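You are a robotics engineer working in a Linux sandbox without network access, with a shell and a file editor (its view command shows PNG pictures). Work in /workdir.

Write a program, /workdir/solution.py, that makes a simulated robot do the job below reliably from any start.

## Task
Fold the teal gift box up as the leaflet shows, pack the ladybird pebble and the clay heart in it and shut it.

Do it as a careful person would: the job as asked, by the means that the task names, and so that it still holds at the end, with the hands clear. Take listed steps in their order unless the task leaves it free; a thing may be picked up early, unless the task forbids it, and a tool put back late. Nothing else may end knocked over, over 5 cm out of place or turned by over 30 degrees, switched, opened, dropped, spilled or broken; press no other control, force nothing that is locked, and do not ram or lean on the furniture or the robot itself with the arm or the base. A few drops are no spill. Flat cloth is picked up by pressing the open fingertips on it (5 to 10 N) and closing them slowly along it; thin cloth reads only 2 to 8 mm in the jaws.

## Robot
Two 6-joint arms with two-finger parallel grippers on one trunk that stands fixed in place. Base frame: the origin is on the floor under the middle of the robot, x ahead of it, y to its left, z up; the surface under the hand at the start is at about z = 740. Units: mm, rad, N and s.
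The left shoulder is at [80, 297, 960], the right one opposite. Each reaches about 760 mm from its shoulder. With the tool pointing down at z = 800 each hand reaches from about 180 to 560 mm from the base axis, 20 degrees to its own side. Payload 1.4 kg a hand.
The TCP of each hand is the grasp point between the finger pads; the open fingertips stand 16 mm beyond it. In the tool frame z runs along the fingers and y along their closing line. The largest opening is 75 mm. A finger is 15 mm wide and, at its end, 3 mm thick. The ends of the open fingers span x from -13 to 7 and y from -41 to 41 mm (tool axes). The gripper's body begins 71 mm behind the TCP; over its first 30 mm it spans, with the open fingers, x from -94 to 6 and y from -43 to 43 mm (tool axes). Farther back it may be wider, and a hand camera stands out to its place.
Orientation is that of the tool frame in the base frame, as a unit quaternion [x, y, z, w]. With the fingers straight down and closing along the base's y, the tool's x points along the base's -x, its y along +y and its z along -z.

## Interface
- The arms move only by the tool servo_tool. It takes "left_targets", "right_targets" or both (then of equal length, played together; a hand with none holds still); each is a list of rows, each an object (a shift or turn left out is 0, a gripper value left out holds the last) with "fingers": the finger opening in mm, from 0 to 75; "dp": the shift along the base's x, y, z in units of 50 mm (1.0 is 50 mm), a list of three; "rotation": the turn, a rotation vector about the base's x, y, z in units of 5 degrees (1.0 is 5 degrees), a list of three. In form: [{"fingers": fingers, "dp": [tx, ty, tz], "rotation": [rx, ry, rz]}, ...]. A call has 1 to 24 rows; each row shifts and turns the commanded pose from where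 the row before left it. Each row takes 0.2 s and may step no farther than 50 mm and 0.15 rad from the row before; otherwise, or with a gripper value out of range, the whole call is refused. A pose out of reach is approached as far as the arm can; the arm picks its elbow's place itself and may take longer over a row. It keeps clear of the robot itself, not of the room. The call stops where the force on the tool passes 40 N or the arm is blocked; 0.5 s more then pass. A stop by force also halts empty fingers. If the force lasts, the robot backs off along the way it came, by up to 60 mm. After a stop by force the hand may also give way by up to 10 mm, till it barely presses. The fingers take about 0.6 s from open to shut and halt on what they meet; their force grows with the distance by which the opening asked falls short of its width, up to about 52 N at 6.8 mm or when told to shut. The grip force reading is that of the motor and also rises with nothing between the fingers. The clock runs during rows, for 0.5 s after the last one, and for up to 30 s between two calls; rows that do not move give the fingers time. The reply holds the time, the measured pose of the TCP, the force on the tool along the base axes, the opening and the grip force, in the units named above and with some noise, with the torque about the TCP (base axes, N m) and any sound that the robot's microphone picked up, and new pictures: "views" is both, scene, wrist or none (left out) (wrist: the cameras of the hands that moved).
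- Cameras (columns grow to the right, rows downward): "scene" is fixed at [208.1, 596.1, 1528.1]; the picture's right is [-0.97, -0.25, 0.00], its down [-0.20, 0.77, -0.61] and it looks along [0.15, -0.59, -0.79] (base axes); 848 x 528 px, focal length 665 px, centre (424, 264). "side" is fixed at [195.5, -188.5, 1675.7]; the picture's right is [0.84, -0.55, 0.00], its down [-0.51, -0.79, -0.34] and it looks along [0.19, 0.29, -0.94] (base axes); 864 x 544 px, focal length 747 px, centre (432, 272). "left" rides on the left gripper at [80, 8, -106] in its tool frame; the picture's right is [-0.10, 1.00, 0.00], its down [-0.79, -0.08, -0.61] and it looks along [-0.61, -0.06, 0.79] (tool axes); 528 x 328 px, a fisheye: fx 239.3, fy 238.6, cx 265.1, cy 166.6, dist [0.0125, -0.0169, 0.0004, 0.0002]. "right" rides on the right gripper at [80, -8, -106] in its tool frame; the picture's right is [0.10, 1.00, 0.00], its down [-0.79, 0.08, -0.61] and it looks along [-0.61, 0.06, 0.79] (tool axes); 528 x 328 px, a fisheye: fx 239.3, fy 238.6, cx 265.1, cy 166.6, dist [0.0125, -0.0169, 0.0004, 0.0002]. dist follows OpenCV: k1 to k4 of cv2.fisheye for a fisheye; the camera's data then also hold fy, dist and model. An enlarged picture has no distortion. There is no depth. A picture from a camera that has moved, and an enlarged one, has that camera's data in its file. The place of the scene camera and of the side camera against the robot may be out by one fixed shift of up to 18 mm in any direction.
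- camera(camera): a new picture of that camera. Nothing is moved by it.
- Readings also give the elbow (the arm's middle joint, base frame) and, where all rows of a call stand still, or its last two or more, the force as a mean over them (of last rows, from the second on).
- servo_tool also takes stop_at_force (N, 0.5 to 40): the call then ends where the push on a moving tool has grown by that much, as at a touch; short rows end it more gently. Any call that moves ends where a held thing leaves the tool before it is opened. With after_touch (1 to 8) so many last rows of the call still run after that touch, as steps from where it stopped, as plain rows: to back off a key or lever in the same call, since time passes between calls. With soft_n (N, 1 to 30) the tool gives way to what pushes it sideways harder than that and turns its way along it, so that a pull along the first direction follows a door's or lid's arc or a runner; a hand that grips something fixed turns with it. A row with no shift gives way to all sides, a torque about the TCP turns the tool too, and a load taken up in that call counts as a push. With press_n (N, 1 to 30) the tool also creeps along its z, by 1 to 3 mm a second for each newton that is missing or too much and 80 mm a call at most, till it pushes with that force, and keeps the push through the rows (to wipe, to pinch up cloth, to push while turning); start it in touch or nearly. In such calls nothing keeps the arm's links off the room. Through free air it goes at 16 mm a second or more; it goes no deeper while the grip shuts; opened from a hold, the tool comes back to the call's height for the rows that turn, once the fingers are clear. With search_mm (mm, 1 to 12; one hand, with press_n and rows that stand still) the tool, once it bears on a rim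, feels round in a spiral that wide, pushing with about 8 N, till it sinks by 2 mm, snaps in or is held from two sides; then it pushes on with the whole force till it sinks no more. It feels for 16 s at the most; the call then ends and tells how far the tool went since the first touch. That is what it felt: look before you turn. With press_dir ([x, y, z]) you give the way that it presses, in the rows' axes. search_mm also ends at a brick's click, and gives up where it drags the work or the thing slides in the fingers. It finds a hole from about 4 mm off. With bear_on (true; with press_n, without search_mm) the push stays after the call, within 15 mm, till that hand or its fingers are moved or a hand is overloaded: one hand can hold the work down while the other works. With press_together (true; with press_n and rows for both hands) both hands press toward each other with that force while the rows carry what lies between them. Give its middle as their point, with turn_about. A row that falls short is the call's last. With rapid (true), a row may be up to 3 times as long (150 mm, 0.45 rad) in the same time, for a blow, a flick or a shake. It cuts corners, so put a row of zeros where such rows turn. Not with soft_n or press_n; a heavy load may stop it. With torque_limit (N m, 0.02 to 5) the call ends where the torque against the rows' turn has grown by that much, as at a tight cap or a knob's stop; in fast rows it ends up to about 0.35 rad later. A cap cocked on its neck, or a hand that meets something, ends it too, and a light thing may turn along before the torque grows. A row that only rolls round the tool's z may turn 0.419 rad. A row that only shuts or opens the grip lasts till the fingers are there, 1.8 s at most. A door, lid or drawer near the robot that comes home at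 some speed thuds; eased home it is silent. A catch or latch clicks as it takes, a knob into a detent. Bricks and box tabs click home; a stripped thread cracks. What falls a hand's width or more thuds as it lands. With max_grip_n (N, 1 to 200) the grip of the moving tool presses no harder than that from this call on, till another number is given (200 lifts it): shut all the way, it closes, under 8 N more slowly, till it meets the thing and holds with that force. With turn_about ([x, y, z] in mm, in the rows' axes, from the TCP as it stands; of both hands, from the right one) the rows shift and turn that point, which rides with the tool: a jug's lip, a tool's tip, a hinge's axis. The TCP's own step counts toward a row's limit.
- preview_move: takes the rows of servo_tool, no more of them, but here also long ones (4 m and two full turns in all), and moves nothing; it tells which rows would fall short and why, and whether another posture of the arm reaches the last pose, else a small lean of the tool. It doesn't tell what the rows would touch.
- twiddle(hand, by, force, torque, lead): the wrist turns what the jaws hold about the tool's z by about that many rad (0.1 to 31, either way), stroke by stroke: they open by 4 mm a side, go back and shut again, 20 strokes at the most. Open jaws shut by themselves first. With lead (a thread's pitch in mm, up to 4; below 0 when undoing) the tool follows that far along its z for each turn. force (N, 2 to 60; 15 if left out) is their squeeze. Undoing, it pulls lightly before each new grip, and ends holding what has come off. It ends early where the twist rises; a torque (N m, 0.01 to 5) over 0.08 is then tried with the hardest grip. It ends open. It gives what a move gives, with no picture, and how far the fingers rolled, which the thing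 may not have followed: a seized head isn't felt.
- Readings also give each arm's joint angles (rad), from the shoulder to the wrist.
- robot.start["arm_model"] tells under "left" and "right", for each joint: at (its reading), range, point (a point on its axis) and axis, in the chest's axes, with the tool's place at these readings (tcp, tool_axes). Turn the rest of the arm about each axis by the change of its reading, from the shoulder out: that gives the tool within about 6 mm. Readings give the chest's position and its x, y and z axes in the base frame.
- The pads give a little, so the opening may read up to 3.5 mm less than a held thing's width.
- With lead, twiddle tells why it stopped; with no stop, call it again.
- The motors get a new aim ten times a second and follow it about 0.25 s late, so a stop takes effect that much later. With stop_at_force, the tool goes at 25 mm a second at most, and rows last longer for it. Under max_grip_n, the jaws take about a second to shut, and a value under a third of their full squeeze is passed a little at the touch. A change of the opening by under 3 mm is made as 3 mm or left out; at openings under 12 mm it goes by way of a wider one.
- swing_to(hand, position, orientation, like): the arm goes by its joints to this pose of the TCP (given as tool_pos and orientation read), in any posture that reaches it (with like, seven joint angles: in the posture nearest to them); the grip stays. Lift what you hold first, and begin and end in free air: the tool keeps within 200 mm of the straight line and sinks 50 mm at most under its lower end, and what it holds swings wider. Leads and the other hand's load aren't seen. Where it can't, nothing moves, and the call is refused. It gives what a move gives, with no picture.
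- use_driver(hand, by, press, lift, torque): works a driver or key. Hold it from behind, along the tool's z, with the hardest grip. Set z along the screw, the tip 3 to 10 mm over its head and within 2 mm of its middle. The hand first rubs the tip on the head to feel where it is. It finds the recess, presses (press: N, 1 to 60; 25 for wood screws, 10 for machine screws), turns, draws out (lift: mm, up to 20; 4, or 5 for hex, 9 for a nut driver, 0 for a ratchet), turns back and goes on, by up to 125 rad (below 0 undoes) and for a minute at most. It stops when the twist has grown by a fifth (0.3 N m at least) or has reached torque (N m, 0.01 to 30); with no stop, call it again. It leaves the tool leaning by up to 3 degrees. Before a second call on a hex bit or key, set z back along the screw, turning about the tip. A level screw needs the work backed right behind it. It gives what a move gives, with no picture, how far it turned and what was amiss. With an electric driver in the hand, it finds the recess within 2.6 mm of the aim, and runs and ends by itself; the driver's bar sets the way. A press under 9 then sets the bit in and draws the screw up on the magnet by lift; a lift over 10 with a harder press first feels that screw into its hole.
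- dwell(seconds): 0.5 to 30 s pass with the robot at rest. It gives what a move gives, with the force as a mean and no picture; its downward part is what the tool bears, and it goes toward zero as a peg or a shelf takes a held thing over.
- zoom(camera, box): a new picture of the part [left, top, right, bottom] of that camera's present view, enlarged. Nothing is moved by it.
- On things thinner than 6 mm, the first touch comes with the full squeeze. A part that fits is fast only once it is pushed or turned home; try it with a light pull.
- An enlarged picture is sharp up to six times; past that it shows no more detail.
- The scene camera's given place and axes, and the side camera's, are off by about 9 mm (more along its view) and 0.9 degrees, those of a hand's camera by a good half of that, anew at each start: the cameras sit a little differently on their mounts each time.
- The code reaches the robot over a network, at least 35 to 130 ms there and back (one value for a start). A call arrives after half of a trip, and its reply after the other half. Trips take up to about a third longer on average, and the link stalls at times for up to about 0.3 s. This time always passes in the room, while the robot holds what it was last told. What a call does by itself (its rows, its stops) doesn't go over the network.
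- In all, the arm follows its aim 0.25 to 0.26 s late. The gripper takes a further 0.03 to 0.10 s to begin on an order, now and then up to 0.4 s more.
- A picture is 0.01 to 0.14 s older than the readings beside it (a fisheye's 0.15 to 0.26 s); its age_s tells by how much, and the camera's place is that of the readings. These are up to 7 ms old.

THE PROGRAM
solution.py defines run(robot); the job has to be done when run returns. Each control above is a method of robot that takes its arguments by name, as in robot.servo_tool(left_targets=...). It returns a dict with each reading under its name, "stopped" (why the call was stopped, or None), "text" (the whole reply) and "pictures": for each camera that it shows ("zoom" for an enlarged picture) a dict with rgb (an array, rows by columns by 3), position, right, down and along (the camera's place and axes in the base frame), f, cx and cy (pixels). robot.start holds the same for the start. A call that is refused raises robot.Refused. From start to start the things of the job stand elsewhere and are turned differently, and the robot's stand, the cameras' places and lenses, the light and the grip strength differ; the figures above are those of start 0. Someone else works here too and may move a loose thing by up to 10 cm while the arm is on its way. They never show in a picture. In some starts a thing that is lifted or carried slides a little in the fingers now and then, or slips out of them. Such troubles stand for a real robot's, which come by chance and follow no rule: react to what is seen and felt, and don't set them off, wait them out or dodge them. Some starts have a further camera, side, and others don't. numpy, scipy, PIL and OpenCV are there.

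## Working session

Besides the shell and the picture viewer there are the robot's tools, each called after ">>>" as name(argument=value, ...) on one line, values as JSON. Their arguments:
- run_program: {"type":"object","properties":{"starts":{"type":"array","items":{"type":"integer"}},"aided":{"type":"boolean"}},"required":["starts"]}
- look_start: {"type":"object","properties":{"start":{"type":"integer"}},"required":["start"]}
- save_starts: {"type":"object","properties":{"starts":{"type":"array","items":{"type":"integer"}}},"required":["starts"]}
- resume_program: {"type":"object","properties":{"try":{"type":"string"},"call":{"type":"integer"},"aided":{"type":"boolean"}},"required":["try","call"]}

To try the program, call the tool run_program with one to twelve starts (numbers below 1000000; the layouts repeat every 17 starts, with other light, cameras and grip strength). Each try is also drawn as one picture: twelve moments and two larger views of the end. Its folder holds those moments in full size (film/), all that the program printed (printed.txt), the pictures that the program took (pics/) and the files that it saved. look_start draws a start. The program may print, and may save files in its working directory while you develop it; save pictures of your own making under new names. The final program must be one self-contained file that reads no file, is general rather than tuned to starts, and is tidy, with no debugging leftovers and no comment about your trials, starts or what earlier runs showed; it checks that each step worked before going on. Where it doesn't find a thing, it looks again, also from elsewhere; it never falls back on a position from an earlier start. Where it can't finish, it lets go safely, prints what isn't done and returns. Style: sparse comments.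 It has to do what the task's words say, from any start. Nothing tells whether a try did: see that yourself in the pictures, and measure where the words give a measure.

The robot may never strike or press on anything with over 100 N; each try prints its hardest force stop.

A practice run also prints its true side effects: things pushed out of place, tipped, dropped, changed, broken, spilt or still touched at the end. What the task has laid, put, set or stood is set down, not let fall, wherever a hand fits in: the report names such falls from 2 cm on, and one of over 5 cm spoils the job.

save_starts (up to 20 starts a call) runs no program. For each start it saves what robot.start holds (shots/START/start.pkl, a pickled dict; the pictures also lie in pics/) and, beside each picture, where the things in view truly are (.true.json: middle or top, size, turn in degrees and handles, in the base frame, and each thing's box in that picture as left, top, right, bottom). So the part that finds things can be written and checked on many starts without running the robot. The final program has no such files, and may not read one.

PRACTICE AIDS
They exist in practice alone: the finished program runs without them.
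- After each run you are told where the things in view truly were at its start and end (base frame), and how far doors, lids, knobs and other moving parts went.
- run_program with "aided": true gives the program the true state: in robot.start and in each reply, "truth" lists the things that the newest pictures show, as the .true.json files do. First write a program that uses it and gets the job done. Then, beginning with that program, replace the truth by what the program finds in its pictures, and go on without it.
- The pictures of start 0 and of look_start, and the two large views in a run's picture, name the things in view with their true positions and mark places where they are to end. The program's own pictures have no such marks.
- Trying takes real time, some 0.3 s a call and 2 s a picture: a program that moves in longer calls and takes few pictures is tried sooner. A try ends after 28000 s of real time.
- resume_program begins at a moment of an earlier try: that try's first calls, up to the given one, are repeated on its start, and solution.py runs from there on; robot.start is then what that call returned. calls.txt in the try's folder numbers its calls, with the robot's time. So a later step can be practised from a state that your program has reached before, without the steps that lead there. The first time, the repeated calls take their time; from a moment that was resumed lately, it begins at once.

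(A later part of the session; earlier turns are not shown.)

```bash
cd /workdir && cat src/a_arm.py src/b_box.py
```

```text
import re
from contextlib import suppress
from functools import cache
from itertools import product

import cv2
import numpy as np
from scipy import ndimage as ndi
from scipy.spatial.transform import Rotation

NAME = {-1: "left", 1: "right"}
TABLE = 740.0
TIP = np.array([1.0, 0.0, 16.0])
STIFFNESS = np.array([80.0, 80.0, 80.0, 10.0, 10.0, 10.0])
FRICTION = np.radians([0.2, 0.36, 0.44, 0.36, 0.24, 0.28])
SAG = np.radians([0, 0.05, 0.02, 0.45, 0.5, 0])
WEIGHTS = np.triu(np.ones((6, 6))) * np.array([0, 1.47, 0.98, 0.47, 0.4, 0.6]) * 9.81e-3

# Balls (x, y, z, radius) that cover a finger and the rest of the hand, from the fingertips.
FINGER = np.array([(0, 0, -5, 5), (-6, 0, -17, 9), (-3, 0, -33, 9), (-23, 0, -33, 10), (-9, 3, -55, 15), (-36, 3, -55, 16), (-12, 9, -76, 19), (-48, 8, -76, 21)])
PALM = np.array([(x, y, -102, 21) for x in (-13, -45, -77) for y in (-27, 0, 27)] + [(-45, 0, -138, 35), (-45, 0, -178, 40), (22, 0, -115, 12), (48, 0, -122, 14), (88, 0, -132, 32)])

inv, norm = np.linalg.inv, np.linalg.norm


class Trouble(Exception):
    pass


def cos(deg):
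    return np.cos(np.radians(deg))


def sin(deg):
    return np.sin(np.radians(deg))


def rot(v):
    return cv2.Rodrigues(np.asarray(v, float))[0]


def rotvec(R):
    return Rotation.from_matrix(R).as_rotvec()


def unit(v):
    v = np.asarray(v, float)
    return v / (norm(v, axis=-1, keepdims=True) + 1e-12)


def wrap(deg):
    return (deg + 180) % 360 - 180


def steps(a, b, size):
    return np.linspace(a, b, int(np.ceil(abs(b - a) / size)) + 1)


def frame(p=(0, 0, 0), R=np.eye(3)):
    T = np.eye(4)
    T[:3, :3], T[:3, 3] = R, p
    return T


def twist(x):
    return frame(x[:3], rot(x[3:6]))


def on_table(x, y, yaw):
    return frame([x, y, TABLE], rot([0, 0, np.radians(yaw)]))


def turn_about(point, axis, deg):
    R = rot(np.radians(deg) * np.asarray(axis))
    return frame(point - R @ point, R)


def apply(T, P):
    return np.asarray(P, float) @ T[:3, :3].T + T[:3, 3]


def blend(A, B, s):
    return frame(A[:3, 3] + s * (B - A)[:3, 3], rot(s * rotvec(B[:3, :3] @ A[:3, :3].T)) @ A[:3, :3])


def tool(point, wrist, camera, side=1):
    """Fingertips at point, with the wrist and the camera that way from them; side -1 mirrors all in x."""
    mirror = np.array([side, 1.0, 1.0])
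    z, x = -unit(wrist * mirror), camera * mirror
    x = unit(x - z * (z @ x))
    return frame(point * mirror, np.c_[x, np.cross(z, x), z])


def shifted(T, *by):
    return frame(by) @ T


def backed(T, by):
    return T @ frame([0, 0, -by])


class Arm:
    """Kinematics of one arm, as its motors read it and as it truly stands."""

    KEEP = [0, 1, 3, 4, 5, 6]

    def __init__(self, name, start):
        model, chest = start["arm_model"][name], np.array(start["chest position"])
        self.name = name
        self.at, self.range, point, axis = (np.array(model[k])[self.KEEP] for k in ("at", "range", "point", "axis"))
        self.point, self.axis = point + chest, unit(axis)
        self.tcp = frame(model["tcp"] + chest, rot(rotvec(np.array(model["tool_axes"]).T)))
        self.errors = np.zeros(21)  # joint offsets, arm's foot, camera's mount, fingertips
        self.read(start)
        self.settle()

    def read(self, reply):
        get = lambda key: np.array(reply[f"{self.name}_{key}"])
        self.reading = frame(get("tool_pos"), Rotation.from_quat(get("orientation")).as_matrix())
        self.q = self.solve(self.reading, get("joint angles")[self.KEEP], self.nominal)[0]
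        self.opening = float(get("opening"))

    def settle(self):
        self.command, self.aim_q, self.load, self.lead = self.reading, self.q, np.zeros(6), np.zeros(6)

    def nominal(self, q):
        R, t = np.eye(3), np.zeros(3)
        points, axes = np.empty((6, 3)), np.empty((6, 3))
        for j, (p, a) in enumerate(zip(self.point, self.axis)):
            points[j], axes[j] = R @ p + t, R @ a
            R = R @ rot(a * (q[j] - self.at[j]))
            t = points[j] - R @ p
        return frame(t, R) @ self.tcp, points, axes

    def true(self, q):
        T, points, axes = self.nominal(q)
        centres = np.array([points[0], points[1:3].mean(0), points[2:4].mean(0), *points[4:], apply(T, [-44, 0, -95])])
        lever = WEIGHTS @ centres - WEIGHTS.sum(1)[:, None] * points
        torque = axes[:, 1] * lever[:, 0] - axes[:, 0] * lever[:, 1]
        T, points, axes = self.nominal(q + self.errors[:6] + SAG * torque)
        foot = frame(self.point[0]) @ twist(self.errors[6:12]) @ frame(-self.point[0])
        return foot @ T @ frame(TIP + self.errors[18:]), apply(foot, points), axes @ foot[:3, :3].T

    def solve(self, goal, q, model):
        for _ in range(30):
            T, points, axes = model(q)
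            miss = np.r_[goal[:3, 3] - T[:3, 3], 200 * rotvec(goal[:3, :3] @ T[:3, :3].T)]
            if norm(miss) < 0.03:
                break
            J = np.c_[np.cross(axes, T[:3, 3] - points), 200 * axes]
            step = np.linalg.solve(J @ J.T + (20 + miss @ miss / 4) * np.eye(6), J @ miss)
            q = np.clip(q + step * min(1, 0.5 / np.abs(step).max()), *self.range.T)
        return q, norm(miss)

    def posture(self, goal):
        """Joint angles for goal, or None if the arm can't take it with room to spare."""
        out = apply(goal, [-45, 0, -182]) - self.point[0]
        q, miss = self.solve(goal, np.array([-np.arctan2(out[1], out[0]), 0.8, 1.5, 0.8, 1.57, 0]), self.true)
        spare = min(*(q - self.range[:, 0]), *(self.range[:, 1] - q))
        bulk = apply(goal, [[88, 0, -132], [-45, 0, -110], [-45, 0, -182]])
        near_trunk = (bulk[:, 0] < [215, 240, 230]) & (bulk[:, 2] < 950)
        cramped = near_trunk.any() or norm((bulk[0] - self.point[0])[:2]) < 120
        return q if miss < 1 and spare > 0.08 and q[2] > 0.65 and not cramped else None

    def balls(self, q, opening):
        T, points, axes = self.true(q)
        finger = FINGER + (0, opening / 2, 0, 0)
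        hand = np.r_[finger, finger * (1, -1, 1, 1), PALM]
        links = [apply(T, [-45, 0, -182]) + 68 * axes[4], *np.linspace(points[3], points[2], 5)]
        return np.c_[np.r_[apply(T, hand[:, :3]), links], np.r_[hand[:, 3], [40] * 6]]

    @property
    def pose(self):
        return self.true(self.q)[0]

    @property
    def aim(self):
        return self.true(self.aim_q)[0]

    def target(self, goal, load):
        """The command that brings the tips to goal and has the soft joints push there with load."""
        q = self.solve(goal, self.aim_q, self.true)[0]
        self.lead = np.clip(self.lead + 1.6 * (q - self.aim_q), -FRICTION, FRICTION)
        self.aim_q, self.load = q, load
        T, points, axes = self.true(q)
        torque = np.c_[np.cross(axes, T[:3, 3] - points), axes] @ load / 1000
        return self.nominal(q + self.lead + torque * (1 / STIFFNESS + SAG))[0]

    def row(self, target, opening):
        old, new = self.command, self.command if target is None else target
        shift, turn = (new - old)[:3, 3], rotvec(new[:3, :3] @ old[:3, :3].T)
        part = 1 / max(1, norm(shift) / 49, norm(turn) / 0.148)
        self.command = blend(old, new, part)
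        row = {"dp": (part * shift / 50).tolist(), "rotation": (part * np.degrees(turn) / 5).tolist()}
        return row if opening is None else dict(row, fingers=float(opening))


CARD = 3.0
CORNER = [(47.5 + 20 * cos(a), 241 + 20 * sin(a)) for a in (0, 30, 60, 90)]

# The flat blank, x along its length and y toward the lid. name: parent, hinge point, way out from it, outline.
MIDDLE = {
    "base": (None, (0, 0), (0, 1), [(83, -49), (83, 49)]),
    "front": ("base", (0, -49), (0, -1), [(80, -110), (80, -49)]),
    "back": ("base", (0, 49), (0, 1), [(80, 49), (80, 110)]),
    "lid": ("back", (0, 110), (0, 1), [(72.3, 110), (72.3, 204.3)]),
    "tuck": ("lid", (0, 204.3), (0, 1), [(67.5, 204.3), *CORNER]),
}
PAIRED = {
    "front ear": ("front", (80, 0), (1, 0), [(80, -108.3), (100, -106.5), (125, -91.5), (125, -52.5), (80, -52.5)]),
    "back ear": ("back", (80, 0), (1, 0), [(80, 52.5), (125, 52.5), (125, 91.5), (100, 106.5), (80, 108.3)]),
    "wing": ("lid", (72.3, 0), (1, 0), [(72.3, 112.5), (92, 119.5), (101, 126), (113, 138), (124.3, 153), (124.3, 181), (72.3, 199.6)]),
    "outer": ("base", (83, 0), (1, 0), [(83, -50.6), (144.2, -50.6), (144.2, 50.6), (83, 50.6)]),
    "top": ("outer", (144.2, 0), (1, 0), [(144.2, -46.5), (151, -46.3), (151, 46.3), (144.2, 46.5)]),
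    "inner": ("top", (151, 0), (1, 0), [(151, -46.3), (210.7, -43.8), (210.7, 43.8), (151, 46.3)]),
}


class Panel:
    def __init__(self, parent, hinge, out, outline):
        self.parent, self.outline = parent, np.array(outline, float)
        self.hinge, self.out = np.array([*hinge, CARD / 2]), np.array([*out, 0.0])
        self.axis = np.cross(self.out, [0, 0, 1])
        self.normals = unit(np.roll(self.outline, -1, 0) - self.outline)[:, ::-1] * (1, -1)

    def beyond(self, P):
        return (P[..., :2] @ self.normals.T - np.sum(self.normals * self.outline, 1)).max(-1)

    def distance(self, P):
        return np.hypot(np.maximum(self.beyond(P), 0), P[..., 2] - CARD / 2)


def make_panels():
    panels = {name: Panel(*spec[:3], spec[3] + [(-x, y) for x, y in spec[3][::-1]]) for name, spec in MIDDLE.items()}
    for side in NAME:
        for name, (parent, hinge, _, outline) in PAIRED.items():
            parent = (parent, side) if parent in PAIRED else parent
            panels[name, side] = Panel(parent, (side * hinge[0], 0), (side, 0), [(side * x, y) for x, y in outline[::side]])
    return panels


PANELS = make_panels()


def folded(angles):
    """For each panel, the transform from the flat blank to its folded place."""
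    frames = {None: np.eye(4)}
    for name, panel in PANELS.items():
        frames[name] = frames[panel.parent] @ turn_about(panel.hinge, panel.axis, angles.get(name, 0))
    return frames
```

```bash
cd /workdir && cat src/d_hands.py src/e_job.py
```

```text
class Hands:
    """Moves the fingertips through poses given in the frame of the box."""

    def __init__(self, robot):
        self.robot = robot
        self.arms = {side: Arm(name, robot.start) for side, name in NAME.items()}
        self.place = np.zeros(3)
        self.angles = dict.fromkeys(list(PANELS)[1:], 0.0)
        self.obstacles = np.array([(0.0, 0, 0, 1)])
        self.clicks = 0

    @property
    def box(self):
        return on_table(*self.place)

    def call(self, name, **arguments):
        reply = getattr(self.robot, name)(**arguments)
        for arm in self.arms.values():
            arm.read(reply)
        self.clicks += "click" in reply["text"]
        return reply

    def aim(self, side):
        return inv(self.box) @ self.arms[side].aim

    def pose(self, side):
        return inv(self.box) @ self.arms[side].pose

    def play(self, targets, carrying=False, **options):
        """targets: per side, equally many pairs of command and opening."""
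        done = 0
        while done < (count := max(map(len, targets.values()))):
            rows = {NAME[side] + "_targets": [self.arms[side].row(*t) for t in pairs[done:done + 24]] for side, pairs in targets.items()}
            reply = self.call("servo_tool", **rows, **options)
            why = reply["stopped"] or "out of reach" * ("out of reach" in reply["text"])
            slip = re.search(r"row (\d+).*left the tool", reply["text"])
            done += int(slip[1]) if slip else 24
            if why and (carrying or not slip):
                for arm in self.arms.values():
                    if reply["stopped"] or arm.name + "_targets" in rows:
                        arm.settle()
                raise Trouble(f"a move was cut short ({why})")
            for side, arm in self.arms.items() if slip else ():
                pairs = targets.get(side, [(arm.command, None)] * count)
                targets[side], arm.command = pairs + pairs[-1:] * 2, arm.reading

    def move(self, paths, step=25, **options):
        """paths: per side, poses or (pose, load) or (pose, load, opening); the hands keep in step."""
        targets = {side: [] for side in paths}
        for k in range(max(map(len, paths.values()))):
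            legs, count = [], 1
            for side, path in paths.items():
                point, arm = path[min(k, len(path) - 1)], self.arms[side]
                T, load, *opening = point if isinstance(point, tuple) else (point, (0, 0, 0))
                A, B = arm.aim, self.box @ T
                F, G = arm.load, (np.r_[load, 0, 0, 0][:6].reshape(2, 3) @ self.box[:3, :3].T).ravel()
                turn = norm(rotvec(B[:3, :3] @ A[:3, :3].T))
                count = max(count, norm((B - A)[:3, 3]) / step, turn / 0.12 + norm((G - F)[:3]) / 5)
                legs.append((side, A, B, F, G, opening[0] if opening else None))
            for side, A, B, F, G, opening in legs:
                targets[side] += [(self.arms[side].target(blend(A, B, s), F + s * (G - F)), opening) for s in steps(0, 1, 1 / count)[1:]]
        self.play(targets, **options)

    def go(self, side, *path, **options):
        self.move({side: path}, **options)

    def room(self, side, postures, opening=0, angles=None, alone=False):
        """How far the arm stays from everything, for each posture and each of its balls."""
        balls = np.array([self.arms[side].balls(q, opening) for q in postures])
        P, other = balls[..., :3], self.arms[-side]
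        things = self.obstacles if alone else np.r_[self.obstacles, other.balls(other.aim_q, other.opening) + (0, 0, 0, 8)]
        frames = folded(angles or self.angles)
        gaps = [panel.distance(apply(inv(self.box @ frames[name]), P)) for name, panel in PANELS.items()]
        gaps += [P[..., 2] - TABLE, np.maximum(P[..., 0] - 170, P[..., 2] - 900)]
        gaps += [(norm(P[:, :, None] - things[:, :3], axis=-1) - things[:, 3]).min(-1)]
        return np.min(gaps, 0) - balls[..., 3]

    def route(self, side, goal, opening):
        """The shortest clear chain of postures to goal, by way of up to two others."""
        arm = self.arms[side]
        ends = [arm.aim_q, arm.posture(goal)]
        if ends[1] is None:
            raise Trouble(f"the {arm.name} arm can't reach {np.round(goal[:3, 3])}")
        first, last = self.room(side, ends, opening)
        span = lambda a, b: norm((a - b) * (400, 400, 350, 250, 200, 110), axis=-1)

        @cache
        def lack(i, k):
            qs = nodes[i] + np.outer(steps(0, 1, 18 / (1 + span(nodes[i], nodes[k]))), nodes[k] - nodes[i])
            need = np.minimum(first - 8 + 0.08 * span(qs, ends[0])[:, None], last - 8 + 0.08 * span(qs, ends[1])[:, None])
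            return max(0, (np.minimum(need, 18) - self.room(side, qs, opening)).max())

        nodes, near = list(ends), ([], [])
        if not lack(0, 1):
            return ends
        for T, group in zip((arm.aim, goal), near):
            for back, out, up in product((0, 70), (0, 70, 170), (0, 50, 120, 200)):
                q = arm.posture(shifted(T, -back, -side * out, up))
                if q is not None:
                    group.append(len(nodes))
                    nodes.append(q)
        chains = sorted(((0, i, k, 1) for i, k in product(*near)), key=lambda c: sum(span(nodes[i], nodes[k]) for i, k in zip(c, c[1:])))
        for slack in (0, 6, 12, 20):
            for chain in chains:
                if all(lack(chain[i], chain[i + 1]) <= slack for i in (0, 2, 1)):
                    return [nodes[i] for i in chain]
        raise Trouble(f"the {arm.name} arm has no clear way")

    def swing(self, side, goal, opening=None):
        """A free move, evenly in all joints."""
        arm, targets = self.arms[side], []
        chain = self.route(side, self.box @ goal, max(arm.opening, opening or 0))
        for start, end in zip(chain, chain[1:]):
            A, B = arm.true(start)[0], arm.true(end)[0]
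            count = 1 + 1.1 * max(norm((B - A)[:3, 3]) / 34, norm(rotvec(B[:3, :3] @ A[:3, :3].T)) / 0.12, np.abs(end - start).max() / 0.12)
            targets += [(arm.target(arm.true(start + s * (end - start))[0], np.zeros(6)), opening) for s in [*steps(0, 1, 1 / count)[1:], 1]]
        self.play({side: targets})

    def grip(self, side, opening, force=200):
        self.play({side: [(None, opening)] * 4}, max_grip_n=force)

    def wait(self, seconds):
        self.call("dwell", seconds=seconds)


STATION = np.array([400.0, 0.0, -90.0])
FRONTWARD, OUTWARD, UP = np.array([(0.0, -1, 0), (1, 0, 0), (0, 0, 1)])
LOW_SPOTS = [(side * x, y) for side in NAME for x, y in ((180, -10), (115, -15), (100, -78), (40, -85))]
SPOTS = LOW_SPOTS + [(side * x, y) for side in NAME for x, y in ((100, 78), (98, 163), (30, 232))]
EAR_WAYS = {
    "back": (((1, 0, 1), FRONTWARD), ((0.7, -0.75, 1), (-0.8, -1, 0))),
    "front": (((0.7, -0.3, 1), OUTWARD), ((0.7, 0.05, 1), OUTWARD)),
}


def home(side):
    return on_table(*STATION) @ tool((240, -20, 150), (0.45, -0.1, 1), FRONTWARD, side)


class Job(Hands):
    def __init__(self, robot):
        super().__init__(robot)
        self.near_edge = 190

    def stroke(self, change, spots):
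        """Finds two spots and ways to hold the hands for sliding the blank by change."""
        places = [on_table(*self.place + s * change) for s in steps(0, 1, 1 / max(2, norm(change[:2]) / 14 + abs(change[2]) / 6))]
        tracks = [np.array([apply(B, [*spot, CARD + 1]) for B in places]) for spot in spots]
        tracks = [t for t in tracks if t[:, 0].min() > max(self.near_edge + 25, 250)]
        start = self.place

        @cache
        def way(side, i):
            for wrist, camera in (((-0.1, -0.45 * side, 1), (-0.3, -side, 0)), ((-0.35, -0.3 * side, 1), (-1, -0.7 * side, 0)), ((0.1, -0.7 * side, 1), (0.2, -side, 0))):
                path, fits = [tool(p, wrist, camera) for p in tracks[i]], True
                for s in (0, 1, 0.5):
                    q = self.arms[side].posture(shifted(path[int(s * (len(path) - 1))], 0, 0, 25)) if fits else None
                    self.place = start + s * change
                    fits = q is not None and self.room(side, [q], alone=True).min() > 12
                self.place = start
                if fits:
                    return [inv(self.box) @ T for T in path]

        strain = lambda side, i: np.max(norm(tracks[i][:, :2] - (420, -170 * side), axis=1)) ** 2
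        pairs = [(l, r) for l, r in product(range(len(tracks)), repeat=2) if (tracks[l] - tracks[r])[:, 1].min() > 130 and norm(tracks[l][0] - tracks[r][0]) > 190]
        for l, r in sorted(pairs, key=lambda p: strain(-1, p[0]) + strain(1, p[1])):
            if way(-1, l) and way(1, r):
                return {-1: way(-1, l), 1: way(1, r)}

    def slide(self, goal, spots):
        """Presses both hands' tips on the flat card and slides it toward goal."""
        whole = np.r_[goal[:2] - self.place[:2], wrap(goal[2] - self.place[2])]
        for parts in range(int(abs(whole[2]) / 70) + 1, 9):
            change = whole / (1, 1, parts)
            paths = self.stroke(change, spots)
            if paths:
                break
        else:
            raise Trouble("the blank lies out of reach")
        press = np.array([0, 0, -7.0])
        for side, p in paths.items():
            self.swing(side, shifted(p[0], 0, 0, 30), 0)
        self.move({side: [shifted(p[0], 0, 0, 8), p[0], (p[0], press)] for side, p in paths.items()}, step=15)
        for side, p in paths.items():
            ways = [unit((B - A)[:3, 3]) for A, B in zip(p, p[1:])]
            p = [(shifted(T, *4 * way), press + 3.2 * way) for T, way in zip(p[1:], ways)]
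            paths[side] = p + [p[-1], p[-1][0], shifted(p[-1][0], 0, 0, 12), shifted(p[-1][0], 0, 0, 30)]
        self.move(paths)
        self.place = self.place + change

    def rest(self, *sides):
        for side in sides or NAME:
            self.swing(side, inv(self.box) @ home(side), 0)

    def hold(self, side, x, y, load=(0, 0, -20), wrist=(0.75, -0.1, 1), camera=OUTWARD):
        T = shifted(tool((x, y, CARD), wrist, camera, side), 0, 0, 2)
        self.swing(side, shifted(backed(T, 15), 0, 0, 20), 0)
        self.go(side, shifted(T, 0, 0, 8), T, (T, (0, 0, load[2])), (T, load), step=15)

    def let_go(self, side):
        T = self.aim(side)
        self.go(side, T, shifted(backed(T, 15), 0, 0, 20))

    def crease(self, name, point):
        """The hinge's frame at a point of the flap: origin, function of the angle giving the flap's way, radius."""
        panel = PANELS[name]
        T = folded(self.angles)[panel.parent]
        point = np.array([*point, CARD / 2])
        radius = (point - panel.hinge) @ panel.out
        return apply(T, point - radius * panel.out), lambda a: T[:3, :3] @ (cos(a) * panel.out + sin(a) * np.array(UP)), radius

    def prise(self, side, name, edge, by, lean=0, gap=4.0):
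        """One finger presses the card down behind the crease, the other grips the flap's cut edge, and the hand rolls."""
        panel = PANELS[name]
        camera = side * OUTWARD if panel.out[1] else FRONTWARD
        edge = np.array([*edge, CARD])
        upright = tool(edge + 5.5 * sin(lean) * UP, cos(lean) * UP + sin(lean) * camera, camera)

        def rolled(a, span, at_heel, at_edge, push=0, gap=0):
            heel = edge - (span - gap - 3) * panel.out
            T = turn_about(heel, panel.axis, a - 2.4) @ shifted(upright, *(gap - span / 2) * panel.out)
            return T, np.r_[-(at_heel + at_edge) * UP - push * panel.out, np.cross(heel - T[:3, 3], (at_edge - at_heel) * UP)]

        T, load = rolled(0, 75, 22, 4, gap=gap)
        self.swing(side, shifted(T, 0, 0, 25), 75)
        self.go(side, shifted(T, 0, 0, 6), T, (T, load), step=10)
        span = 74 - gap
        self.go(side, *[(*rolled(0, span, 22, 4, 2), 0)] * 5, max_grip_n=11)
        with suppress(Trouble):
            for a in steps(6, by, 6):
                self.go(side, *[(*rolled(b, span - b / 8, 25, -3, 3), 0) for b in (a - 4, a - 2, a)], max_grip_n=11 + a / 30)
                self.show("prise", side)
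            self.wait(1.5)
        self.snap("prise", side)
        T, load = self.aim(side), rolled(a, span, 25, -3, 3)[1]
        self.go(side, (T, load / 2, 75), (T, load / 4), T, shifted(backed(T, 15), 0, 0, 20), max_grip_n=200)

    def sweep(self, side, name, point, wrist, camera, end, forces, bite=9, openings=(0, 0)):
        """The path of a finger that hooks the flap's edge and then follows its outer face round the hinge."""
        origin, way, radius = self.crease(name, point)
        T, start = tool((0, 0, 0), wrist, camera, side), self.angles[name]
        slant = np.degrees(np.arctan2(-T[:3, 2] @ way(90), -T[:3, 2] @ way(0)))
        across = T[:3, 1] * np.sign(T[:3, 1] @ way(slant + 90))
        path = []
        for a in steps(start, end, min(6, 800 / radius)):
            finger, opening = max(a, slant), round(np.interp(a, (60, 110), openings) / 5) * 5
            tip = origin + radius * way(a) - bite * way(finger) + np.interp(a - slant, (0, 90), (0 if opening else 4, 1.5)) * way(finger - 90)
            tip[2] = max(tip[2], 4)
            path.append((shifted(T, *tip + across * opening / 2), np.interp(a, (start, start + 20, 100), (0, *forces)) * way(finger + 85), opening))
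        return shifted(path[0][0], *8 * unit(way(slant - 90) * (1, 1, 0))), path

    def ear_path(self, side, wall):
        """A fingertip takes the ear round low down, where the push has little leverage on the wall."""
        name, sign = (wall + " ear", side), PANELS[wall].out[1]
        first, last = (tool((0, 0, 0), *way, side) for way in EAR_WAYS[wall])
        path = []
        for a in steps(self.angles[name] - 15, 162, 10):
            lean = min(self.angles[wall], 78) + np.interp(a, (-15, 15, 90, 150), (0, 10, 2, -6))
            T = blend(first, last, np.interp(a, (15, 125), (0, 1)))
            ear = folded({wall: lean, name: a})[name]
            push = ear[:3, 2]
            tip = apply(ear, (side * 114, sign * 63, 0)) - push * (np.abs(push @ T[:3, :2]) @ (5.5, 2.7))
            path.append((shifted(T, *tip), push * np.interp(a - self.angles[name], (0, 20, 70), (0, 3, 1.8))))
        return path

    def fold_ear(self, side, wall):
        path = self.ear_path(side, wall)
        self.swing(side, backed(path[0][0], 30), 0)
        self.go(side, *path, step=12)
        self.wait(4)
        self.snap("ear", side)
        back = [T for T, _ in path[:-11:-1]]
        self.go(side, *back, backed(back[-1], 30))

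    def roll_path(self, side):
        """One finger raises the side flap and tucks its inner wall down, while the other backs the outer wall."""
        names = [(part, side) for part in ("outer", "top", "inner")]
        outer, top, inner = (self.angles[name] for name in names)
        # the three angles, the tip's distance from the edge, the finger's slant, its force, the opening
        keys = [(outer, top, inner, 11, 55, 0, 0), (outer + 10, top + 8, inner + 10, 11, 55, 2.5, 0), (40, 10, inner + 10, 11, 55, 2.5, 0),
                (88, 8, inner + 8, 45, 60, 3, 32), (98, 20, inner + 20, 45, 62, 9, 32), (96, 45, inner + 20, 45, 65, 8.5, 32), (90, 65, inner + 20, 45, 70, 8, 28),
                (90, 92, inner + 20, 45, 76, 7, 26), (90, 92, 55, 35, 84, 4, 26), (90, 90, 72, 15, 90, 0, 24)]
        path = []
        for A, B in zip(np.array(keys), keys[1:]):
            for key in A + np.outer(steps(0, 1, 1 / max(np.abs(B - A)[:4].sum() / 6, 1))[bool(path):], B - A):
                bite, slant, force, opening = key[3:]
                total, wall = key[:3].sum(), folded(dict(zip(names, key)))[names[2]]
                finger = np.array([side * cos(max(total, slant)), 0, sin(max(total, slant))])
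                push = np.cross(finger, (0, side, 0))
                T = tool((0, 0, 0), (cos(slant), -0.5, sin(slant)), FRONTWARD, side)
                across = T[:3, 1] * np.sign(T[0, 1]) * side
                tip = apply(wall, (side * 210.7, -6, 0)) - bite * finger + np.interp(total, (150, 215), (3.5, 0)) * across - 2 * push * (total > 120)
                tip[2] = max(tip[2], 5)
                path.append((shifted(T, *tip + across * opening / 2), force * push * (total < 180, 1, 1), round(opening / 4) * 4))
        return path

    def roll(self, side):
        path = self.roll_path(side)
        before = shifted(path[0][0], 14 * side, 0, 0)
        self.swing(side, backed(before, 30), 0)
        self.go(side, before, *path, step=15)
        T = tool((80, -6, 22), (0, -0.5, 1), FRONTWARD, side)
        self.go(side, *[(T, (0, 0, 0), 0)] * 5)
        self.show("roll", side); self.snap("roll", side)
        self.grip(side, 30)
        self.go(side, backed(T, 75))
```

```bash
cd /workdir && cat dev/dbg.py dev/cal7.py dev/x1.py dev/x2.py dev/fake.py t10.py; cat runs/055_start7/out.txt; cat runs/049_start7/mark_ears.txt | head -c 1500
```

```text
import pickle, builtins, traceback
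np.set_printoptions(precision=1, suppress=True, linewidth=200)
_out=open('out.txt','w')
def print(*a): builtins.print(*a,file=_out,flush=True)
TN={'front wall':'front','back wall':'back','lid':'lid','tuck flap':'tuck'}
for _s,_n in NAME.items():
    for _a,_b in (('front ear','front ear'),('back ear','back ear'),('lid wing','wing'),('outer wall','outer'),('wall top','top'),('inner wall','inner')): TN[f'{_n} {_a}']=(_b,_s)
def short(k): return k if isinstance(k,str) else ''.join(w[0] for w in k[0].split())+'?RL'[k[1]]
def fmt(A): return ' '.join(f'{short(k)}={v:.0f}' for k,v in A.items() if abs(v)>1.5)
class Spy:
    def __init__(s,robot):
        s.r=robot; s.start=robot.start; s.Refused=robot.Refused; s.n=globals().get('N0',0); s.truth={}; s.log=[]; s.moved=0; s.t=0; s.note(robot.start)
    def note(s,r):
        for t in r.get('truth',[]): s.truth[t['name'].replace('teal gift box ','')]=dict(t,n=s.n)
    def fresh(s): return {k:t for k,t in s.truth.items() if t['n']>=s.moved}
    def true_angles(s): return {TN[k]:s.fresh()[k]['now'] for k in TN if k in s.fresh()}
    def __getattr__(s,name):
        def f(**kw):
            r=getattr(s.r,name)(**kw); s.n+=1
            if 'left_tool_pos' in r: s.moved=s.n; s.t=r['time']; s.last=r
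            s.note(r)
            s.log.append(dict(n=s.n,name=name,r={k:v for k,v in r.items() if k!='pictures'}))
            for l in r['text'].split('\n'):
                if not l.startswith(('left_','right_','time','chest','left joints','right joints','taken')) and 'times; it has' not in l and l.strip(): print('  >>',s.n,l[:200])
            return r
        return f
class Debug:
    trace=0
    def go(s,side,*path,**kw):
        if not s.trace or len(path)<8: return super().go(side,*path,**kw)
        for k in range(0,len(path),s.trace):
            super().go(side,*path[k:k+s.trace],**dict(kw,views='wrist')); T,G=s.pose(side),s.aim(side); b=s.robot.truth['teal gift box']
            s.save(s.robot.last['pictures'][NAME[side]],'tr')
            print('  ',s.robot.n,k+s.trace,T[:3,3].round(),'e',(T-G)[:3,3].round(),np.degrees(rotvec(T[:3,:3]@G[:3,:3].T)).round(),'F',(s.box[:3,:3].T@s.robot.last[NAME[side]+'_wrist_force']).round(),'o',s.arms[side].opening,'g',s.robot.last[NAME[side]+'_gripper_force'],b['centre'],b['yaw'],fmt(s.robot.true_angles()))
    def show(s,tag,*sides):
        for h in sides:
            T,G=s.pose(h),s.aim(h)
            print(s.robot.n,tag,'?RL'[h],'p',T[:3,3],'err',(T-G)[:3,3],'F',s.box[:3,:3].T@s.robot.last[NAME[h]+'_wrist_force'],'o',s.arms[h].opening,'g',s.robot.last[NAME[h]+'_gripper_force'],'q',np.degrees(s.arms[h].q).round())
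    def save(s,p,tag): cv2.imwrite(f'p{s.robot.n:03d}_{tag}.jpg',p['rgb'][...,::-1])
    def snap(s,tag,*cams,at=(0,20,60),w=520):
        for cam in cams or ('scene',):
            if cam in NAME: s.save(s.robot.camera(camera=NAME[cam])['pictures'][NAME[cam]],tag); continue
            if not hasattr(s,'_c'+cam): setattr(s,'_c'+cam,s.robot.camera(camera=cam)['pictures'][cam])
            c=getattr(s,'_c'+cam); d=apply(s.box,at)-c['position']; z=d@c['along']
            u=d@c['right']/z*c['f']+c['cx']; v=d@c['down']/z*c['f']+c['cy']; k=w/2*c['f']/z
            s.save(s.robot.zoom(camera=cam,box=[int(max(0,u-k)),int(max(0,v-k*.63)),int(min(u+k,c['rgb'].shape[1])),int(min(v+k*.63,c['rgb'].shape[0]))])['pictures']['zoom'],tag)
        b=s.robot.truth.get('teal gift box')
        if b: print(s.robot.n,f't={s.robot.t:.0f}',tag,b['centre'],b['yaw'],b['tilt'],fmt(s.robot.true_angles()))
    def mark(s,tag):
        st=dict(n=s.robot.n,place=s.place.tolist(),angles={k:float(v) for k,v in s.angles.items()},arms={h:{k:np.asarray(getattr(a,k)).tolist() for k in ('errors','command','aim_q','load','lead')} for h,a in s.arms.items()})
        open(f'mark_{tag}.txt','w').write(f'\nSTATE={st!r}\nN0={s.robot.n}\n'); print('MARK',tag,s.robot.n)
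    def restore(s):
        s.place=np.array(STATE['place']); s.angles=dict(STATE['angles'])
        for h,a in s.arms.items():
            for k,v in STATE['arms'][h].items(): setattr(a,k,np.array(v))
            a.load=np.r_[a.load,0,0,0][:6]
class Oracle(Debug,Job):
    def look(s,*moved,**kw):
        s.wait(.5)
        for c in ('left','right'): s.robot.camera(camera=c)
        s.snap('look')
        s.angles.update(s.robot.true_angles()); t=s.robot.fresh(); b=t['teal gift box']
        F=folded(s.angles); P=[[0,0]]; Q=[b['centre'][:2]]
        for k,n in TN.items():
            if k in t and (isinstance(n,str) or n[0] in('outer','top','inner')): P.append(apply(F[n],PANELS[n].hinge)[:2]); Q.append(t[k]['pivot'][:2])
        P,Q=np.array(P)@[1,1j],np.array(Q)@[1,1j]; z=np.sum((Q-Q.mean())*np.conj(P-P.mean()))+3000*np.exp(1j*np.radians(b['yaw'])); z/=abs(z); c=Q.mean()-z*P.mean()
        s.place=np.array([c.real,c.imag,np.degrees(np.angle(z))])
        if np.abs(c+z*P-Q).max()>2: s.place=np.array([*b['centre'][:2],b['yaw']])
def run(robot):
    spy=Spy(robot)
    try:
        if 'arm_model' not in spy.start: spy.start=dict(spy.start,arm_model=ARM_MODEL)
        main(spy)
    except Trouble as e: print('TROUBLE',e)
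    except Exception: print(traceback.format_exc())
    finally: pickle.dump(spy.log,open('log.pkl','wb'))
def oracle(spy):
    j=Oracle(spy)
    for h,a in j.arms.items(): a.errors[:18]=CAL[NAME[h]]
    j.place=STATION.copy()
    if 'STATE' in globals(): j.restore()
    return j
CAL={}
CAL['left']=[0.00284, -0.00807, 0.00749, -0.01205, 0.00946, -0.02073, 1.26334, -0.42013, -0.70863, 0.0012, -0.01096, -0.0041, 5.71801, 2.3509, -8.97581, -0.00796, -0.00489, 0.00067]
CAL['right']=[-0.00957, -0.00578, 0.00159, 0.03721, -0.03949, 0.06898, 7.72301, -1.81826, -2.53575, -0.00254, -0.01013, -0.01378, -3.54215, -0.30174, 3.40921, 0.00594, -0.00669, 0.00388]
ARM_MODEL={'left': {'at': [0.72239, 0.20717, 0.0, 1.44234, 1.48842, 1.56259, 0.71977], 'range': [[-2.58309, 3.01942], [-1.53589, 2.05949], [0.0, 0.0], [0.03491, 3.05433], [-1.53589, 1.53589], [0.03491, 3.10669], [-2.05949, 2.05949]], 'point': [[60.0, 300.0, -40.9], [75.0, 286.8, 0.0], [75.0, 286.8, 0.0], [115.7, 250.9, 258.4], [302.5, 86.2, 298.9], [332.3, 60.0, 225.1], [302.6, 85.8, 189.6]], 'axis': [[0.0, 0.0, -1.0], [0.6612, 0.7502, 0.0], [0.0, 0.0, 0.0], [0.6612, 0.7502, 0.0], [0.6612, 0.7502, 0.0], [0.7502, -0.6612, 0.0037], [0.0026, 0.0086, 1.0]], 'slides': [False, False, False, False, False, False, False], 'tcp': [258.3, 84.8, 58.7], 'tool_axes': [[-1.0, 0.0027, 0.0026], [0.0026, 1.0, -0.0086], [-0.0026, -0.0086, -1.0]]}, 'right': {'at': [0.2227, 0.39706, 0.0, 1.45752, 1.28282, 1.56382, 0.22235], 'range': [[-2.58309, 3.01942], [-1.53589, 2.05949], [0.0, 0.0], [0.03491, 3.05433], [-1.53589, 1.53589], [0.03491, 3.10669], [-2.05949, 2.05949]], 'point': [[60.0, -300.0, -40.9], [79.5, -295.6, 0.0], [79.5, -295.6, 0.0], [179.1, -273.0, 243.5], [424.8, -217.3, 232.5], [463.7, -208.6, 158.6], [425.2, -217.0, 123.2]], 'axis': [[0.0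, 0.0, 1.0], [-0.2209, 0.9753, 0.0], [0.0, 0.0, 0.0], [-0.2209, 0.9753, 0.0], [-0.2209, 0.9753, 0.0], [-0.9753, -0.2209, -0.0041], [0.0025, 0.0076, -1.0]], 'slides': [False, False, False, False, False, False, False], 'tcp': [381.6, -216.0, -7.9], 'tool_axes': [[-1.0, -0.0003, -0.0025], [-0.0003, 1.0, 0.0076], [0.0025, 0.0076, -1.0]]}}
def main(spy):
    j=oracle(spy); j.look(); j.rest()
    j.prise(1,'back',(92,107.3),42,0,-5); j.look()
    if j.angles['back']<3: return
    j.hold(-1,170,10); j.look()
    pre,path=j.sweep(1,'back',(80,195),(.8,-.2,1),OUTWARD,138,1.2,12)
    j.swing(1,shifted(pre,0,0,30),0); j.go(1,pre,*path); j.show('sw',1); j.snap('sw')
    j.wait(8); j.go(1,*[p[0] for p in path[::-1][:14]]); j.go(1,backed(j.aim(1),40)); j.let_go(-1); j.rest(); j.look(); j.mark('back')
    for k in range(3):
        j.slide(j.place+(STATION-j.place)*1.2,LOW_SPOTS); j.rest(); j.look()
        if np.abs((j.place-STATION)/(12,12,5)).max()<1: break
    j.mark('s2')
    for s in NAME: j.prise(s,('inner',s),(s*210.7,-25),50,22); j.rest(s); j.look()
    j.prise(1,'front',(60,-110),32); j.look(); j.mark('prised')
def main(spy):
    j=oracle(spy); j.hold(-1,38,-8,(3,0,-20),(.6,-.15,1))
    j.trace=4; j.roll(1); j.trace=0; j.look(); j.mark('roll')
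import pickle,glob,sys
def load(*extra):
    g={}
    src=''.join(open(f).read() for f in sorted(glob.glob('/workdir/src/*.py')))+open('/workdir/dev/cal7.py').read()+''.join(open(f).read() for f in extra)
    src+='''
import pickle
np.set_printoptions(precision=1, suppress=True, linewidth=200)
def short(k): return k if isinstance(k,str) else ''.join(w[0] for w in k[0].split())+'?RL'[k[1]]
class FR:
    start=pickle.load(open('/workdir/shots/7/start.pkl','rb'))
class Fake(Job):
    trace=0
    def play(s,rows,**kw):
        for h,r in rows.items():
            a=s.arms[h]; a.q=a.aim_q
            for x in r: a.opening=a.opening if x[1] is None else x[1]
        s.rows=getattr(s,'rows',0)+max(map(len,rows.values()))
    def wait(s,t): pass
    def show(s,*a): pass
    def snap(s,*a,**k): pass
    def look(s,*a,**k): pass
    def mark(s,*a): pass
    def report(s,side,T,opening=0,angles=None,tag='',n=4):
        arm=s.arms[side]; G=s.box@T; out=apply(G,[-45,0,-182])-arm.point[0]
        q,miss=arm.solve(G,np.array([-np.arctan2(out[1],out[0]),.8,1.5,.8,1.57,0]),arm.true)
        b=arm.balls(q,opening); P=b[:,:3]; o=s.arms[-side]; ob=o.balls(o.aim_q,o.opening); F=folded({**s.angles,**(angles or {})})
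        G_={short(k):p.distance(apply(inv(s.box@F[k]),P))-1.5 for k,p in PANELS.items()}
        G_['table']=P[:,2]-TABLE; G_['plat']=np.maximum(P[:,0]-170,P[:,2]-900); G_['ARM']=(norm(P[:,None]-ob[:,:3],axis=-1)-ob[:,3]).min(-1)
        L=sorted(((v-b[:,3]).min(),k,(v-b[:,3]).argmin()) for k,v in G_.items())
        print(tag,T[:3,3].round(),'ok' if arm.posture(G) is not None else 'NO',f'miss {miss:.0f}',np.degrees(q).round(),' '.join(f'{k}:{d:.0f}({i})' for d,k,i in L[:n]))
def fake():
    j=Fake(FR)
    j.place=STATION.copy()
    if 'STATE' in globals():
        j.place=np.array(STATE['place']); j.angles=dict(STATE['angles'])
        for h,a in j.arms.items():
            for k,v in STATE['arms'][h].items(): setattr(a,k,np.array(v))
            a.load=np.r_[a.load,0,0,0][:6]; a.q=a.aim_q; a.opening=0
    return j
'''
    exec(compile(src,'all','exec'),g); return g
import sys; sys.path.insert(0,'dev'); from fake import load
globals().update(load('runs/049_start7/mark_ears.txt'))
j=fake(); j.hold(-1,32,0,(3,0,-20),(.55,-.08,1)); j.angles.update(front=88,back=88); j.angles['front ear',-1]=90; j.report(-1,j.aim(-1))
path=j.roll_path(1)
for k in range(0,len(path),3): j.report(1,path[k][0],path[k][2],tag=path[k][2],n=6)
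   229 4 [201.  -6.  23.] e [ 1. -0. -1.] [-0.  0. -0.] F [ 2.  1. -3.] o 0.0 g 40.6 [402.0, 1.0, 741.0] -91.0 front=56 back=59 beL=96 iL=19 feR=96 beR=96 tR=4 iR=27
   230 8 [177.  -6.  60.] e [-6.  0.  4.] [0. 2. 1.] F [ 1.  3. -3.] o 0.0 g 40.7 [402.0, 1.0, 741.0] -91.0 front=56 back=59 beL=96 iL=19 feR=96 beR=96 oR=12 tR=10 iR=38
   231 12 [150.  -6.  89.] e [-7. -0.  3.] [1. 1. 1.] F [ 2.  0. -3.] o 0.0 g 40.6 [402.0, 1.0, 741.0] -91.0 front=56 back=59 beL=96 iL=19 feR=96 beR=96 oR=34 tR=11 iR=37
   232 16 [128.  -7.  97.] e [-7. -1.  5.] [0. 2. 1.] F [ 3. -2. -0.] o 7.8 g 0.1 [402.0, 1.0, 741.0] -91.0 front=56 back=59 beL=96 feR=96 beR=96 oR=50 tR=11 iR=38
   233 20 [111.  -7.  93.] e [-8. -1.  4.] [0. 2. 1.] F [ 2. -2.  0.] o 15.7 g 0.1 [402.0, 1.0, 741.0] -91.0 front=56 back=59 beL=96 feR=96 beR=96 oR=66 tR=8 iR=32
   234 24 [96. -7. 89.] e [-9. -1.  6.] [0. 2. 1.] F [ 3. -2.  3.] o 23.7 g 0.0 [402.0, 1.0, 741.0] -91.0 front=56 back=59 beL=96 feR=96 beR=96 oR=79 tR=8 iR=31
   235 28 [87. -6. 80.] e [-9.  0.  6.] [0. 2. 1.] F [ 2. -0.  2.] o 31.7 g 0.1 [402.0, 1.0, 741.0] -91.0 front=56 back=59 beL=96 feR=96 beR=96 oR=90 tR=6 iR=29
   236 32 [ 75. -10.  71.] e [-8. -4.  0.] [-1.  2.  1.] F [ 2. -1.  5.] o 31.8 g 0.1 [402.0, 1.0, 741.0] -91.0 front=57 back=60 beL=96 feR=109 beR=110 oR=100 tR=9 iR=32
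   237 36 [ 69. -11.  64.] e [-5. -5. -2.] [-2.  1.  1.] F [ 1. -2.  6.] o 32.0 g 1.6 [402.0, 1.0, 741.0] -91.0 front=57 back=59 beL=96 feR=116 beR=120 oR=103 tR=20 iR=42
   238 40 [ 78. -11.  53.] e [ 4. -5. -9.] [-2. -1. -0.] F [ 0. -0.  5.] o 32.0 g 1.7 [402.0, 1.0, 741.0] -91.0 front=57 back=59 beL=96 feR=98 beR=96 oR=93 tR=73 iR=42
   239 44 [ 77. -11.  55.] e [ 1. -5. -6.] [-1. -0. -0.] F [ 1. -1.  5.] o 28.2 g 1.8 [402.0, 1.0, 741.0] -91.0 front=57 back=59 beL=96 feR=96 beR=96 oR=92 tR=73 iR=45
   240 48 [ 73. -10.  53.] e [-2. -4. -1.] [-1.  0.  0.] F [ 3. -3.  6.] o 28.2 g 1.4 [402.0, 1.0, 741.0] -91.0 front=57 back=60 beL=96 feR=100 beR=100 oR=95 tR=73 iR=45
   241 52 [77. -9. 47.] e [ 4. -3.  0.] [-1. -1. -0.] F [-0. -0.  5.] o 21.8 g 1.4 [402.0, 1.0, 741.0] -91.0 front=57 back=60 beL=96 feR=88 beR=89 oR=87 tR=69 iR=78
   242 56 [75. -8. 38.] e [ 4. -2.  1.] [-0. -1. -0.] F [ 4. -5.  4.] o 22.1 g 1.4 [402.0, 1.0, 741.0] -91.0 front=58 back=60 beL=96 feR=89 beR=88 oR=88 tR=75 iR=81
   243 60 [73. -6. 28.] e [3. 0. 4.] [ 0. -0. -0.] F [ 2. -1.  2.] o 23.8 g 1.2 [402.0, 1.0, 741.0] -91.0 front=58 back=60 beL=96 feR=90 beR=89 oR=89 tR=74 iR=86
   244 64 [73. -5. 25.] e [2. 1. 4.] [ 0.  0. -0.] F [ 3. -3.  3.] o 23.8 g 0.7 [402.0, 1.0, 741.0] -91.0 front=58 back=60 beL=96 feR=91 beR=89 oR=90 tR=74 iR=87
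245 roll R p [81.6 -3.8 25.6] err [1.6 2.2 3.6] F [-1.4  1.5  1.7] o 8.3 g 52.6 q [ 39.  30. 116.  10. 108.  32.]
246 t=395 roll [402.0, 1.0, 741.0] -91.0 0 front=58 back=60 beL=96 feR=90 beR=90 oR=90 tR=68 iR=112
253 t=399 look [402.0, 1.0, 741.0] -91.0 0 front=58 back=60 beL=96 iL=19 feR=86 beR=86 oR=54 tR=42 iR=59
MARK roll 253

STATE={'n': 225, 'place': [402.42857187920765, 1.0000458640444727, -90.56294040160226], 'angles': {'front': 56.3, 'back': 58.5, 'lid': 0.2, 'tuck': -0.6, ('front ear', -1): -1.3, ('back ear', -1): 95.8, ('wing', -1): 0.0, ('outer', -1): 0.1, ('top', -1): 0.6, ('inner', -1): 18.6, ('front ear', 1): 95.8, ('back ear', 1): 95.8, ('wing', 1): 1.3, ('outer', 1): 0.0, ('top', 1): 0.6, ('inner', 1): 18.3}, 'arms': {-1: {'errors': [0.00284, -0.00807, 0.00749, -0.01205, 0.00946, -0.02073, 1.26334, -0.42013, -0.70863, 0.0012, -0.01096, -0.0041, 5.71801, 2.3509, -8.97581, -0.00796, -0.00489, 0.00067, 0.0, 0.0, 0.0], 'command': [[-0.9952391404453449, -0.036566327745505084, 0.090343549857305, 380.4435493635643], [-0.07101519984151751, 0.9069386930979011, -0.4152337273793396, 248.27278588340022], [-0.06675248847106811, -0.4196726231684391, -0.9052176504276979, 908.3223429305862], [0.0, 0.0, 0.0, 1.0]], 'aim_q': [-0.05534759238799177, 0.3290892091495924, 1.7965305367278728, 0.9511720579242723, 1.1333155380024718, 0.008747618934539922], 'load': [0.0, 0.0, 0.0, 0.0, 0.0, 0.0], 'lead': [-0.003490658503988659, -0.006283185307179586, -0.00767944870877505, 0.006283185307179586, 0.0041887902047863905, 0.004886921905584123]}, 1: {'errors': [-0.00957, -0.00578, 0.00159, 0.03721, -0.03949, 0.06898, 7.72301, -1.81826, -2.53575, -0.00254, -0.01013, -0.01378, -3.54215, -0.30174, 3.40921, 0.00594, -0.00669, 0.00388, 0.0, 0.0, 0.0], 'command': [[-0.9881707934510563, -0.09364402232207032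, 0.12144661400653
```

```bash
cd /workdir && ls runs/ | tail -12; ls runs/055_start7 runs/054_start7; sed -n '/^def main/,$p' runs/055_start7/solution.py; sed -n '/^def main/,$p' runs/054_start7/solution.py; cat runs/054_start7/out.txt; ls start0 start0/pics
```

```text
044_start7
045_start7
046_start7
047_start7
048_start7
049_start7
050_start7
051_start7
052_start7
053_start7
054_start7
055_start7
runs/054_start7:
calls.txt
film
film.png
log.pkl
mark_roll.txt
out.txt
p229_tr.jpg
p230_tr.jpg
p231_tr.jpg
p232_tr.jpg
p233_tr.jpg
p234_tr.jpg
p235_tr.jpg
p236_tr.jpg
p237_tr.jpg
p238_tr.jpg
p239_tr.jpg
p240_tr.jpg
p241_tr.jpg
p242_tr.jpg
p243_tr.jpg
p244_tr.jpg
p246_roll.jpg
p253_look.jpg
pics
printed.txt
solution.py

runs/055_start7:
calls.txt
film
film.png
log.pkl
mark_roll.txt
out.txt
p229_tr.jpg
p230_tr.jpg
p231_tr.jpg
p232_tr.jpg
p233_tr.jpg
p234_tr.jpg
p235_tr.jpg
p236_tr.jpg
p237_tr.jpg
p238_tr.jpg
p239_tr.jpg
p240_tr.jpg
p241_tr.jpg
p242_tr.jpg
p243_tr.jpg
p244_tr.jpg
p246_roll.jpg
p253_look.jpg
pics
printed.txt
solution.py
def main(spy):
    j=oracle(spy); j.hold(-1,38,-8,(3,0,-20),(.6,-.15,1))
    j.trace=4; j.roll(1); j.trace=0; j.look(); j.mark('roll')
def main(spy):
    j=oracle(spy); j.hold(-1,38,-8,(3,0,-20),(.6,-.15,1))
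    j.trace=4; j.roll(1); j.trace=0; j.look(); j.mark('roll')
   229 4 [201.  -6.  23.] e [ 1. -0. -1.] [-0.  0. -0.] F [ 3.  2. -1.] o 0.0 g 40.3 [402.0, 1.0, 741.0] -91.0 front=56 back=59 beL=96 iL=19 feR=96 beR=96 tR=4 iR=26
   230 8 [177.  -5.  60.] e [-6.  1.  4.] [0. 2. 1.] F [ 2. -2. -3.] o 0.0 g 40.6 [402.0, 1.0, 741.0] -91.0 front=56 back=59 beL=96 iL=19 feR=96 beR=96 oR=13 tR=10 iR=37
   231 12 [150.  -5.  89.] e [-7.  1.  4.] [1. 2. 1.] F [ 1.  1. -3.] o 0.0 g 41.1 [402.0, 1.0, 741.0] -91.0 front=56 back=59 beL=96 feR=96 beR=96 oR=34 tR=10 iR=36
   232 16 [130.  -6.  96.] e [-7. -0.  5.] [0. 2. 1.] F [ 2. -0. -0.] o 7.8 g 0.0 [402.0, 1.0, 741.0] -91.0 front=56 back=59 beL=96 feR=96 beR=96 oR=47 tR=12 iR=40
   233 20 [114.  -5.  94.] e [-8.  1.  6.] [1. 2. 1.] F [ 3. -1.  1.] o 20.3 g 0.1 [402.0, 1.0, 741.0] -91.0 front=56 back=59 beL=96 feR=96 beR=96 oR=65 tR=9 iR=33
   234 24 [100.  -6.  87.] e [-9. -0.  7.] [0. 2. 1.] F [ 3. -0.  2.] o 32.2 g 0.0 [402.0, 1.0, 741.0] -91.0 front=56 back=59 beL=96 feR=96 beR=96 oR=79 tR=8 iR=31
   235 28 [92. -5. 77.] e [-9.  1.  6.] [0. 2. 1.] F [ 1. -2.  2.] o 44.5 g 0.2 [402.0, 1.0, 741.0] -91.0 front=56 back=59 beL=96 feR=96 beR=96 oR=90 tR=6 iR=28
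   236 32 [ 80. -11.  69.] e [-8. -5.  0.] [-1.  2.  1.] F [ 2. -0.  3.] o 44.5 g 0.1 [402.0, 1.0, 741.0] -91.0 front=57 back=60 beL=96 feR=109 beR=110 oR=100 tR=9 iR=32
   237 36 [ 74. -11.  63.] e [-6. -5. -2.] [-1.  1.  1.] F [ 1. -1.  6.] o 44.6 g 1.4 [402.0, 1.0, 741.0] -91.0 front=57 back=59 beL=96 feR=117 beR=121 oR=103 tR=18 iR=42
   238 40 [ 75. -11.  60.] e [-4. -5. -1.] [-1.  1.  0.] F [ 2. -2.  5.] o 44.6 g 1.7 [402.0, 1.0, 741.0] -91.0 front=57 back=59 beL=96 feR=115 beR=119 oR=102 tR=32 iR=43
   239 44 [ 75. -10.  59.] e [-2. -4.  0.] [-1.  1.  0.] F [ 3. -3.  4.] o 44.6 g 1.2 [402.0, 1.0, 741.0] -91.0 front=57 back=59 beL=96 feR=111 beR=114 oR=101 tR=41 iR=43
   240 48 [ 77. -11.  53.] e [ 5. -5. -2.] [-1. -0. -0.] F [ 3. -2.  4.] o 51.8 g 0.2 [402.0, 1.0, 741.0] -91.0 front=57 back=60 beL=96 feR=111 beR=115 oR=102 tR=61 iR=41
   241 52 [71. -9. 50.] e [ 5. -3. -2.] [-0. -1.  0.] F [ 3. -3.  4.] o 59.8 g 0.6 [402.0, 1.0, 741.0] -91.0 front=57 back=60 beL=96 feR=111 beR=114 oR=101 tR=65 iR=40
   242 56 [63. -6. 46.] e [ 1. -0.  5.] [-0.  0. -0.] F [ 3. -3.  5.] o 52.0 g 0.0 [402.0, 1.0, 741.0] -91.0 front=57 back=60 beL=96 feR=112 beR=114 oR=102 tR=58 iR=54
   243 60 [67. -6. 29.] e [ 3. -0.  1.] [-0. -0. -0.] F [-1.  1.  3.] o 44.2 g 0.2 [402.0, 1.0, 741.0] -91.0 front=57 back=59 beL=96 feR=97 beR=96 oR=94 tR=66 iR=73
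   244 64 [75. -5. 22.] e [5. 1. 4.] [ 0. -1.  0.] F [ 3. -2.  4.] o 21.8 g 1.3 [402.0, 1.0, 741.0] -91.0 front=57 back=59 beL=96 feR=93 beR=93 oR=91 tR=69 iR=95
245 roll R p [81.6 -4.9 22.1] err [1.6 1.1 0.1] F [-3.   1.9 -1. ] o 8.3 g 53.2 q [ 39.  30. 116.   9. 109.  32.]
246 t=395 roll [402.0, 1.0, 741.0] -90.0 0 front=58 back=59 beL=96 feR=90 beR=90 oR=90 tR=67 iR=113
253 t=399 look [402.0, 1.0, 741.0] -91.0 0 front=58 back=59 beL=96 iL=19 feR=86 beR=86 oR=60 tR=37 iR=60
MARK roll 253
start0:
pics

start0/pics:
000_left.json
000_left.png
000_right.json
000_right.png
000_scene.json
000_scene.png
000_side.json
000_side.png
```

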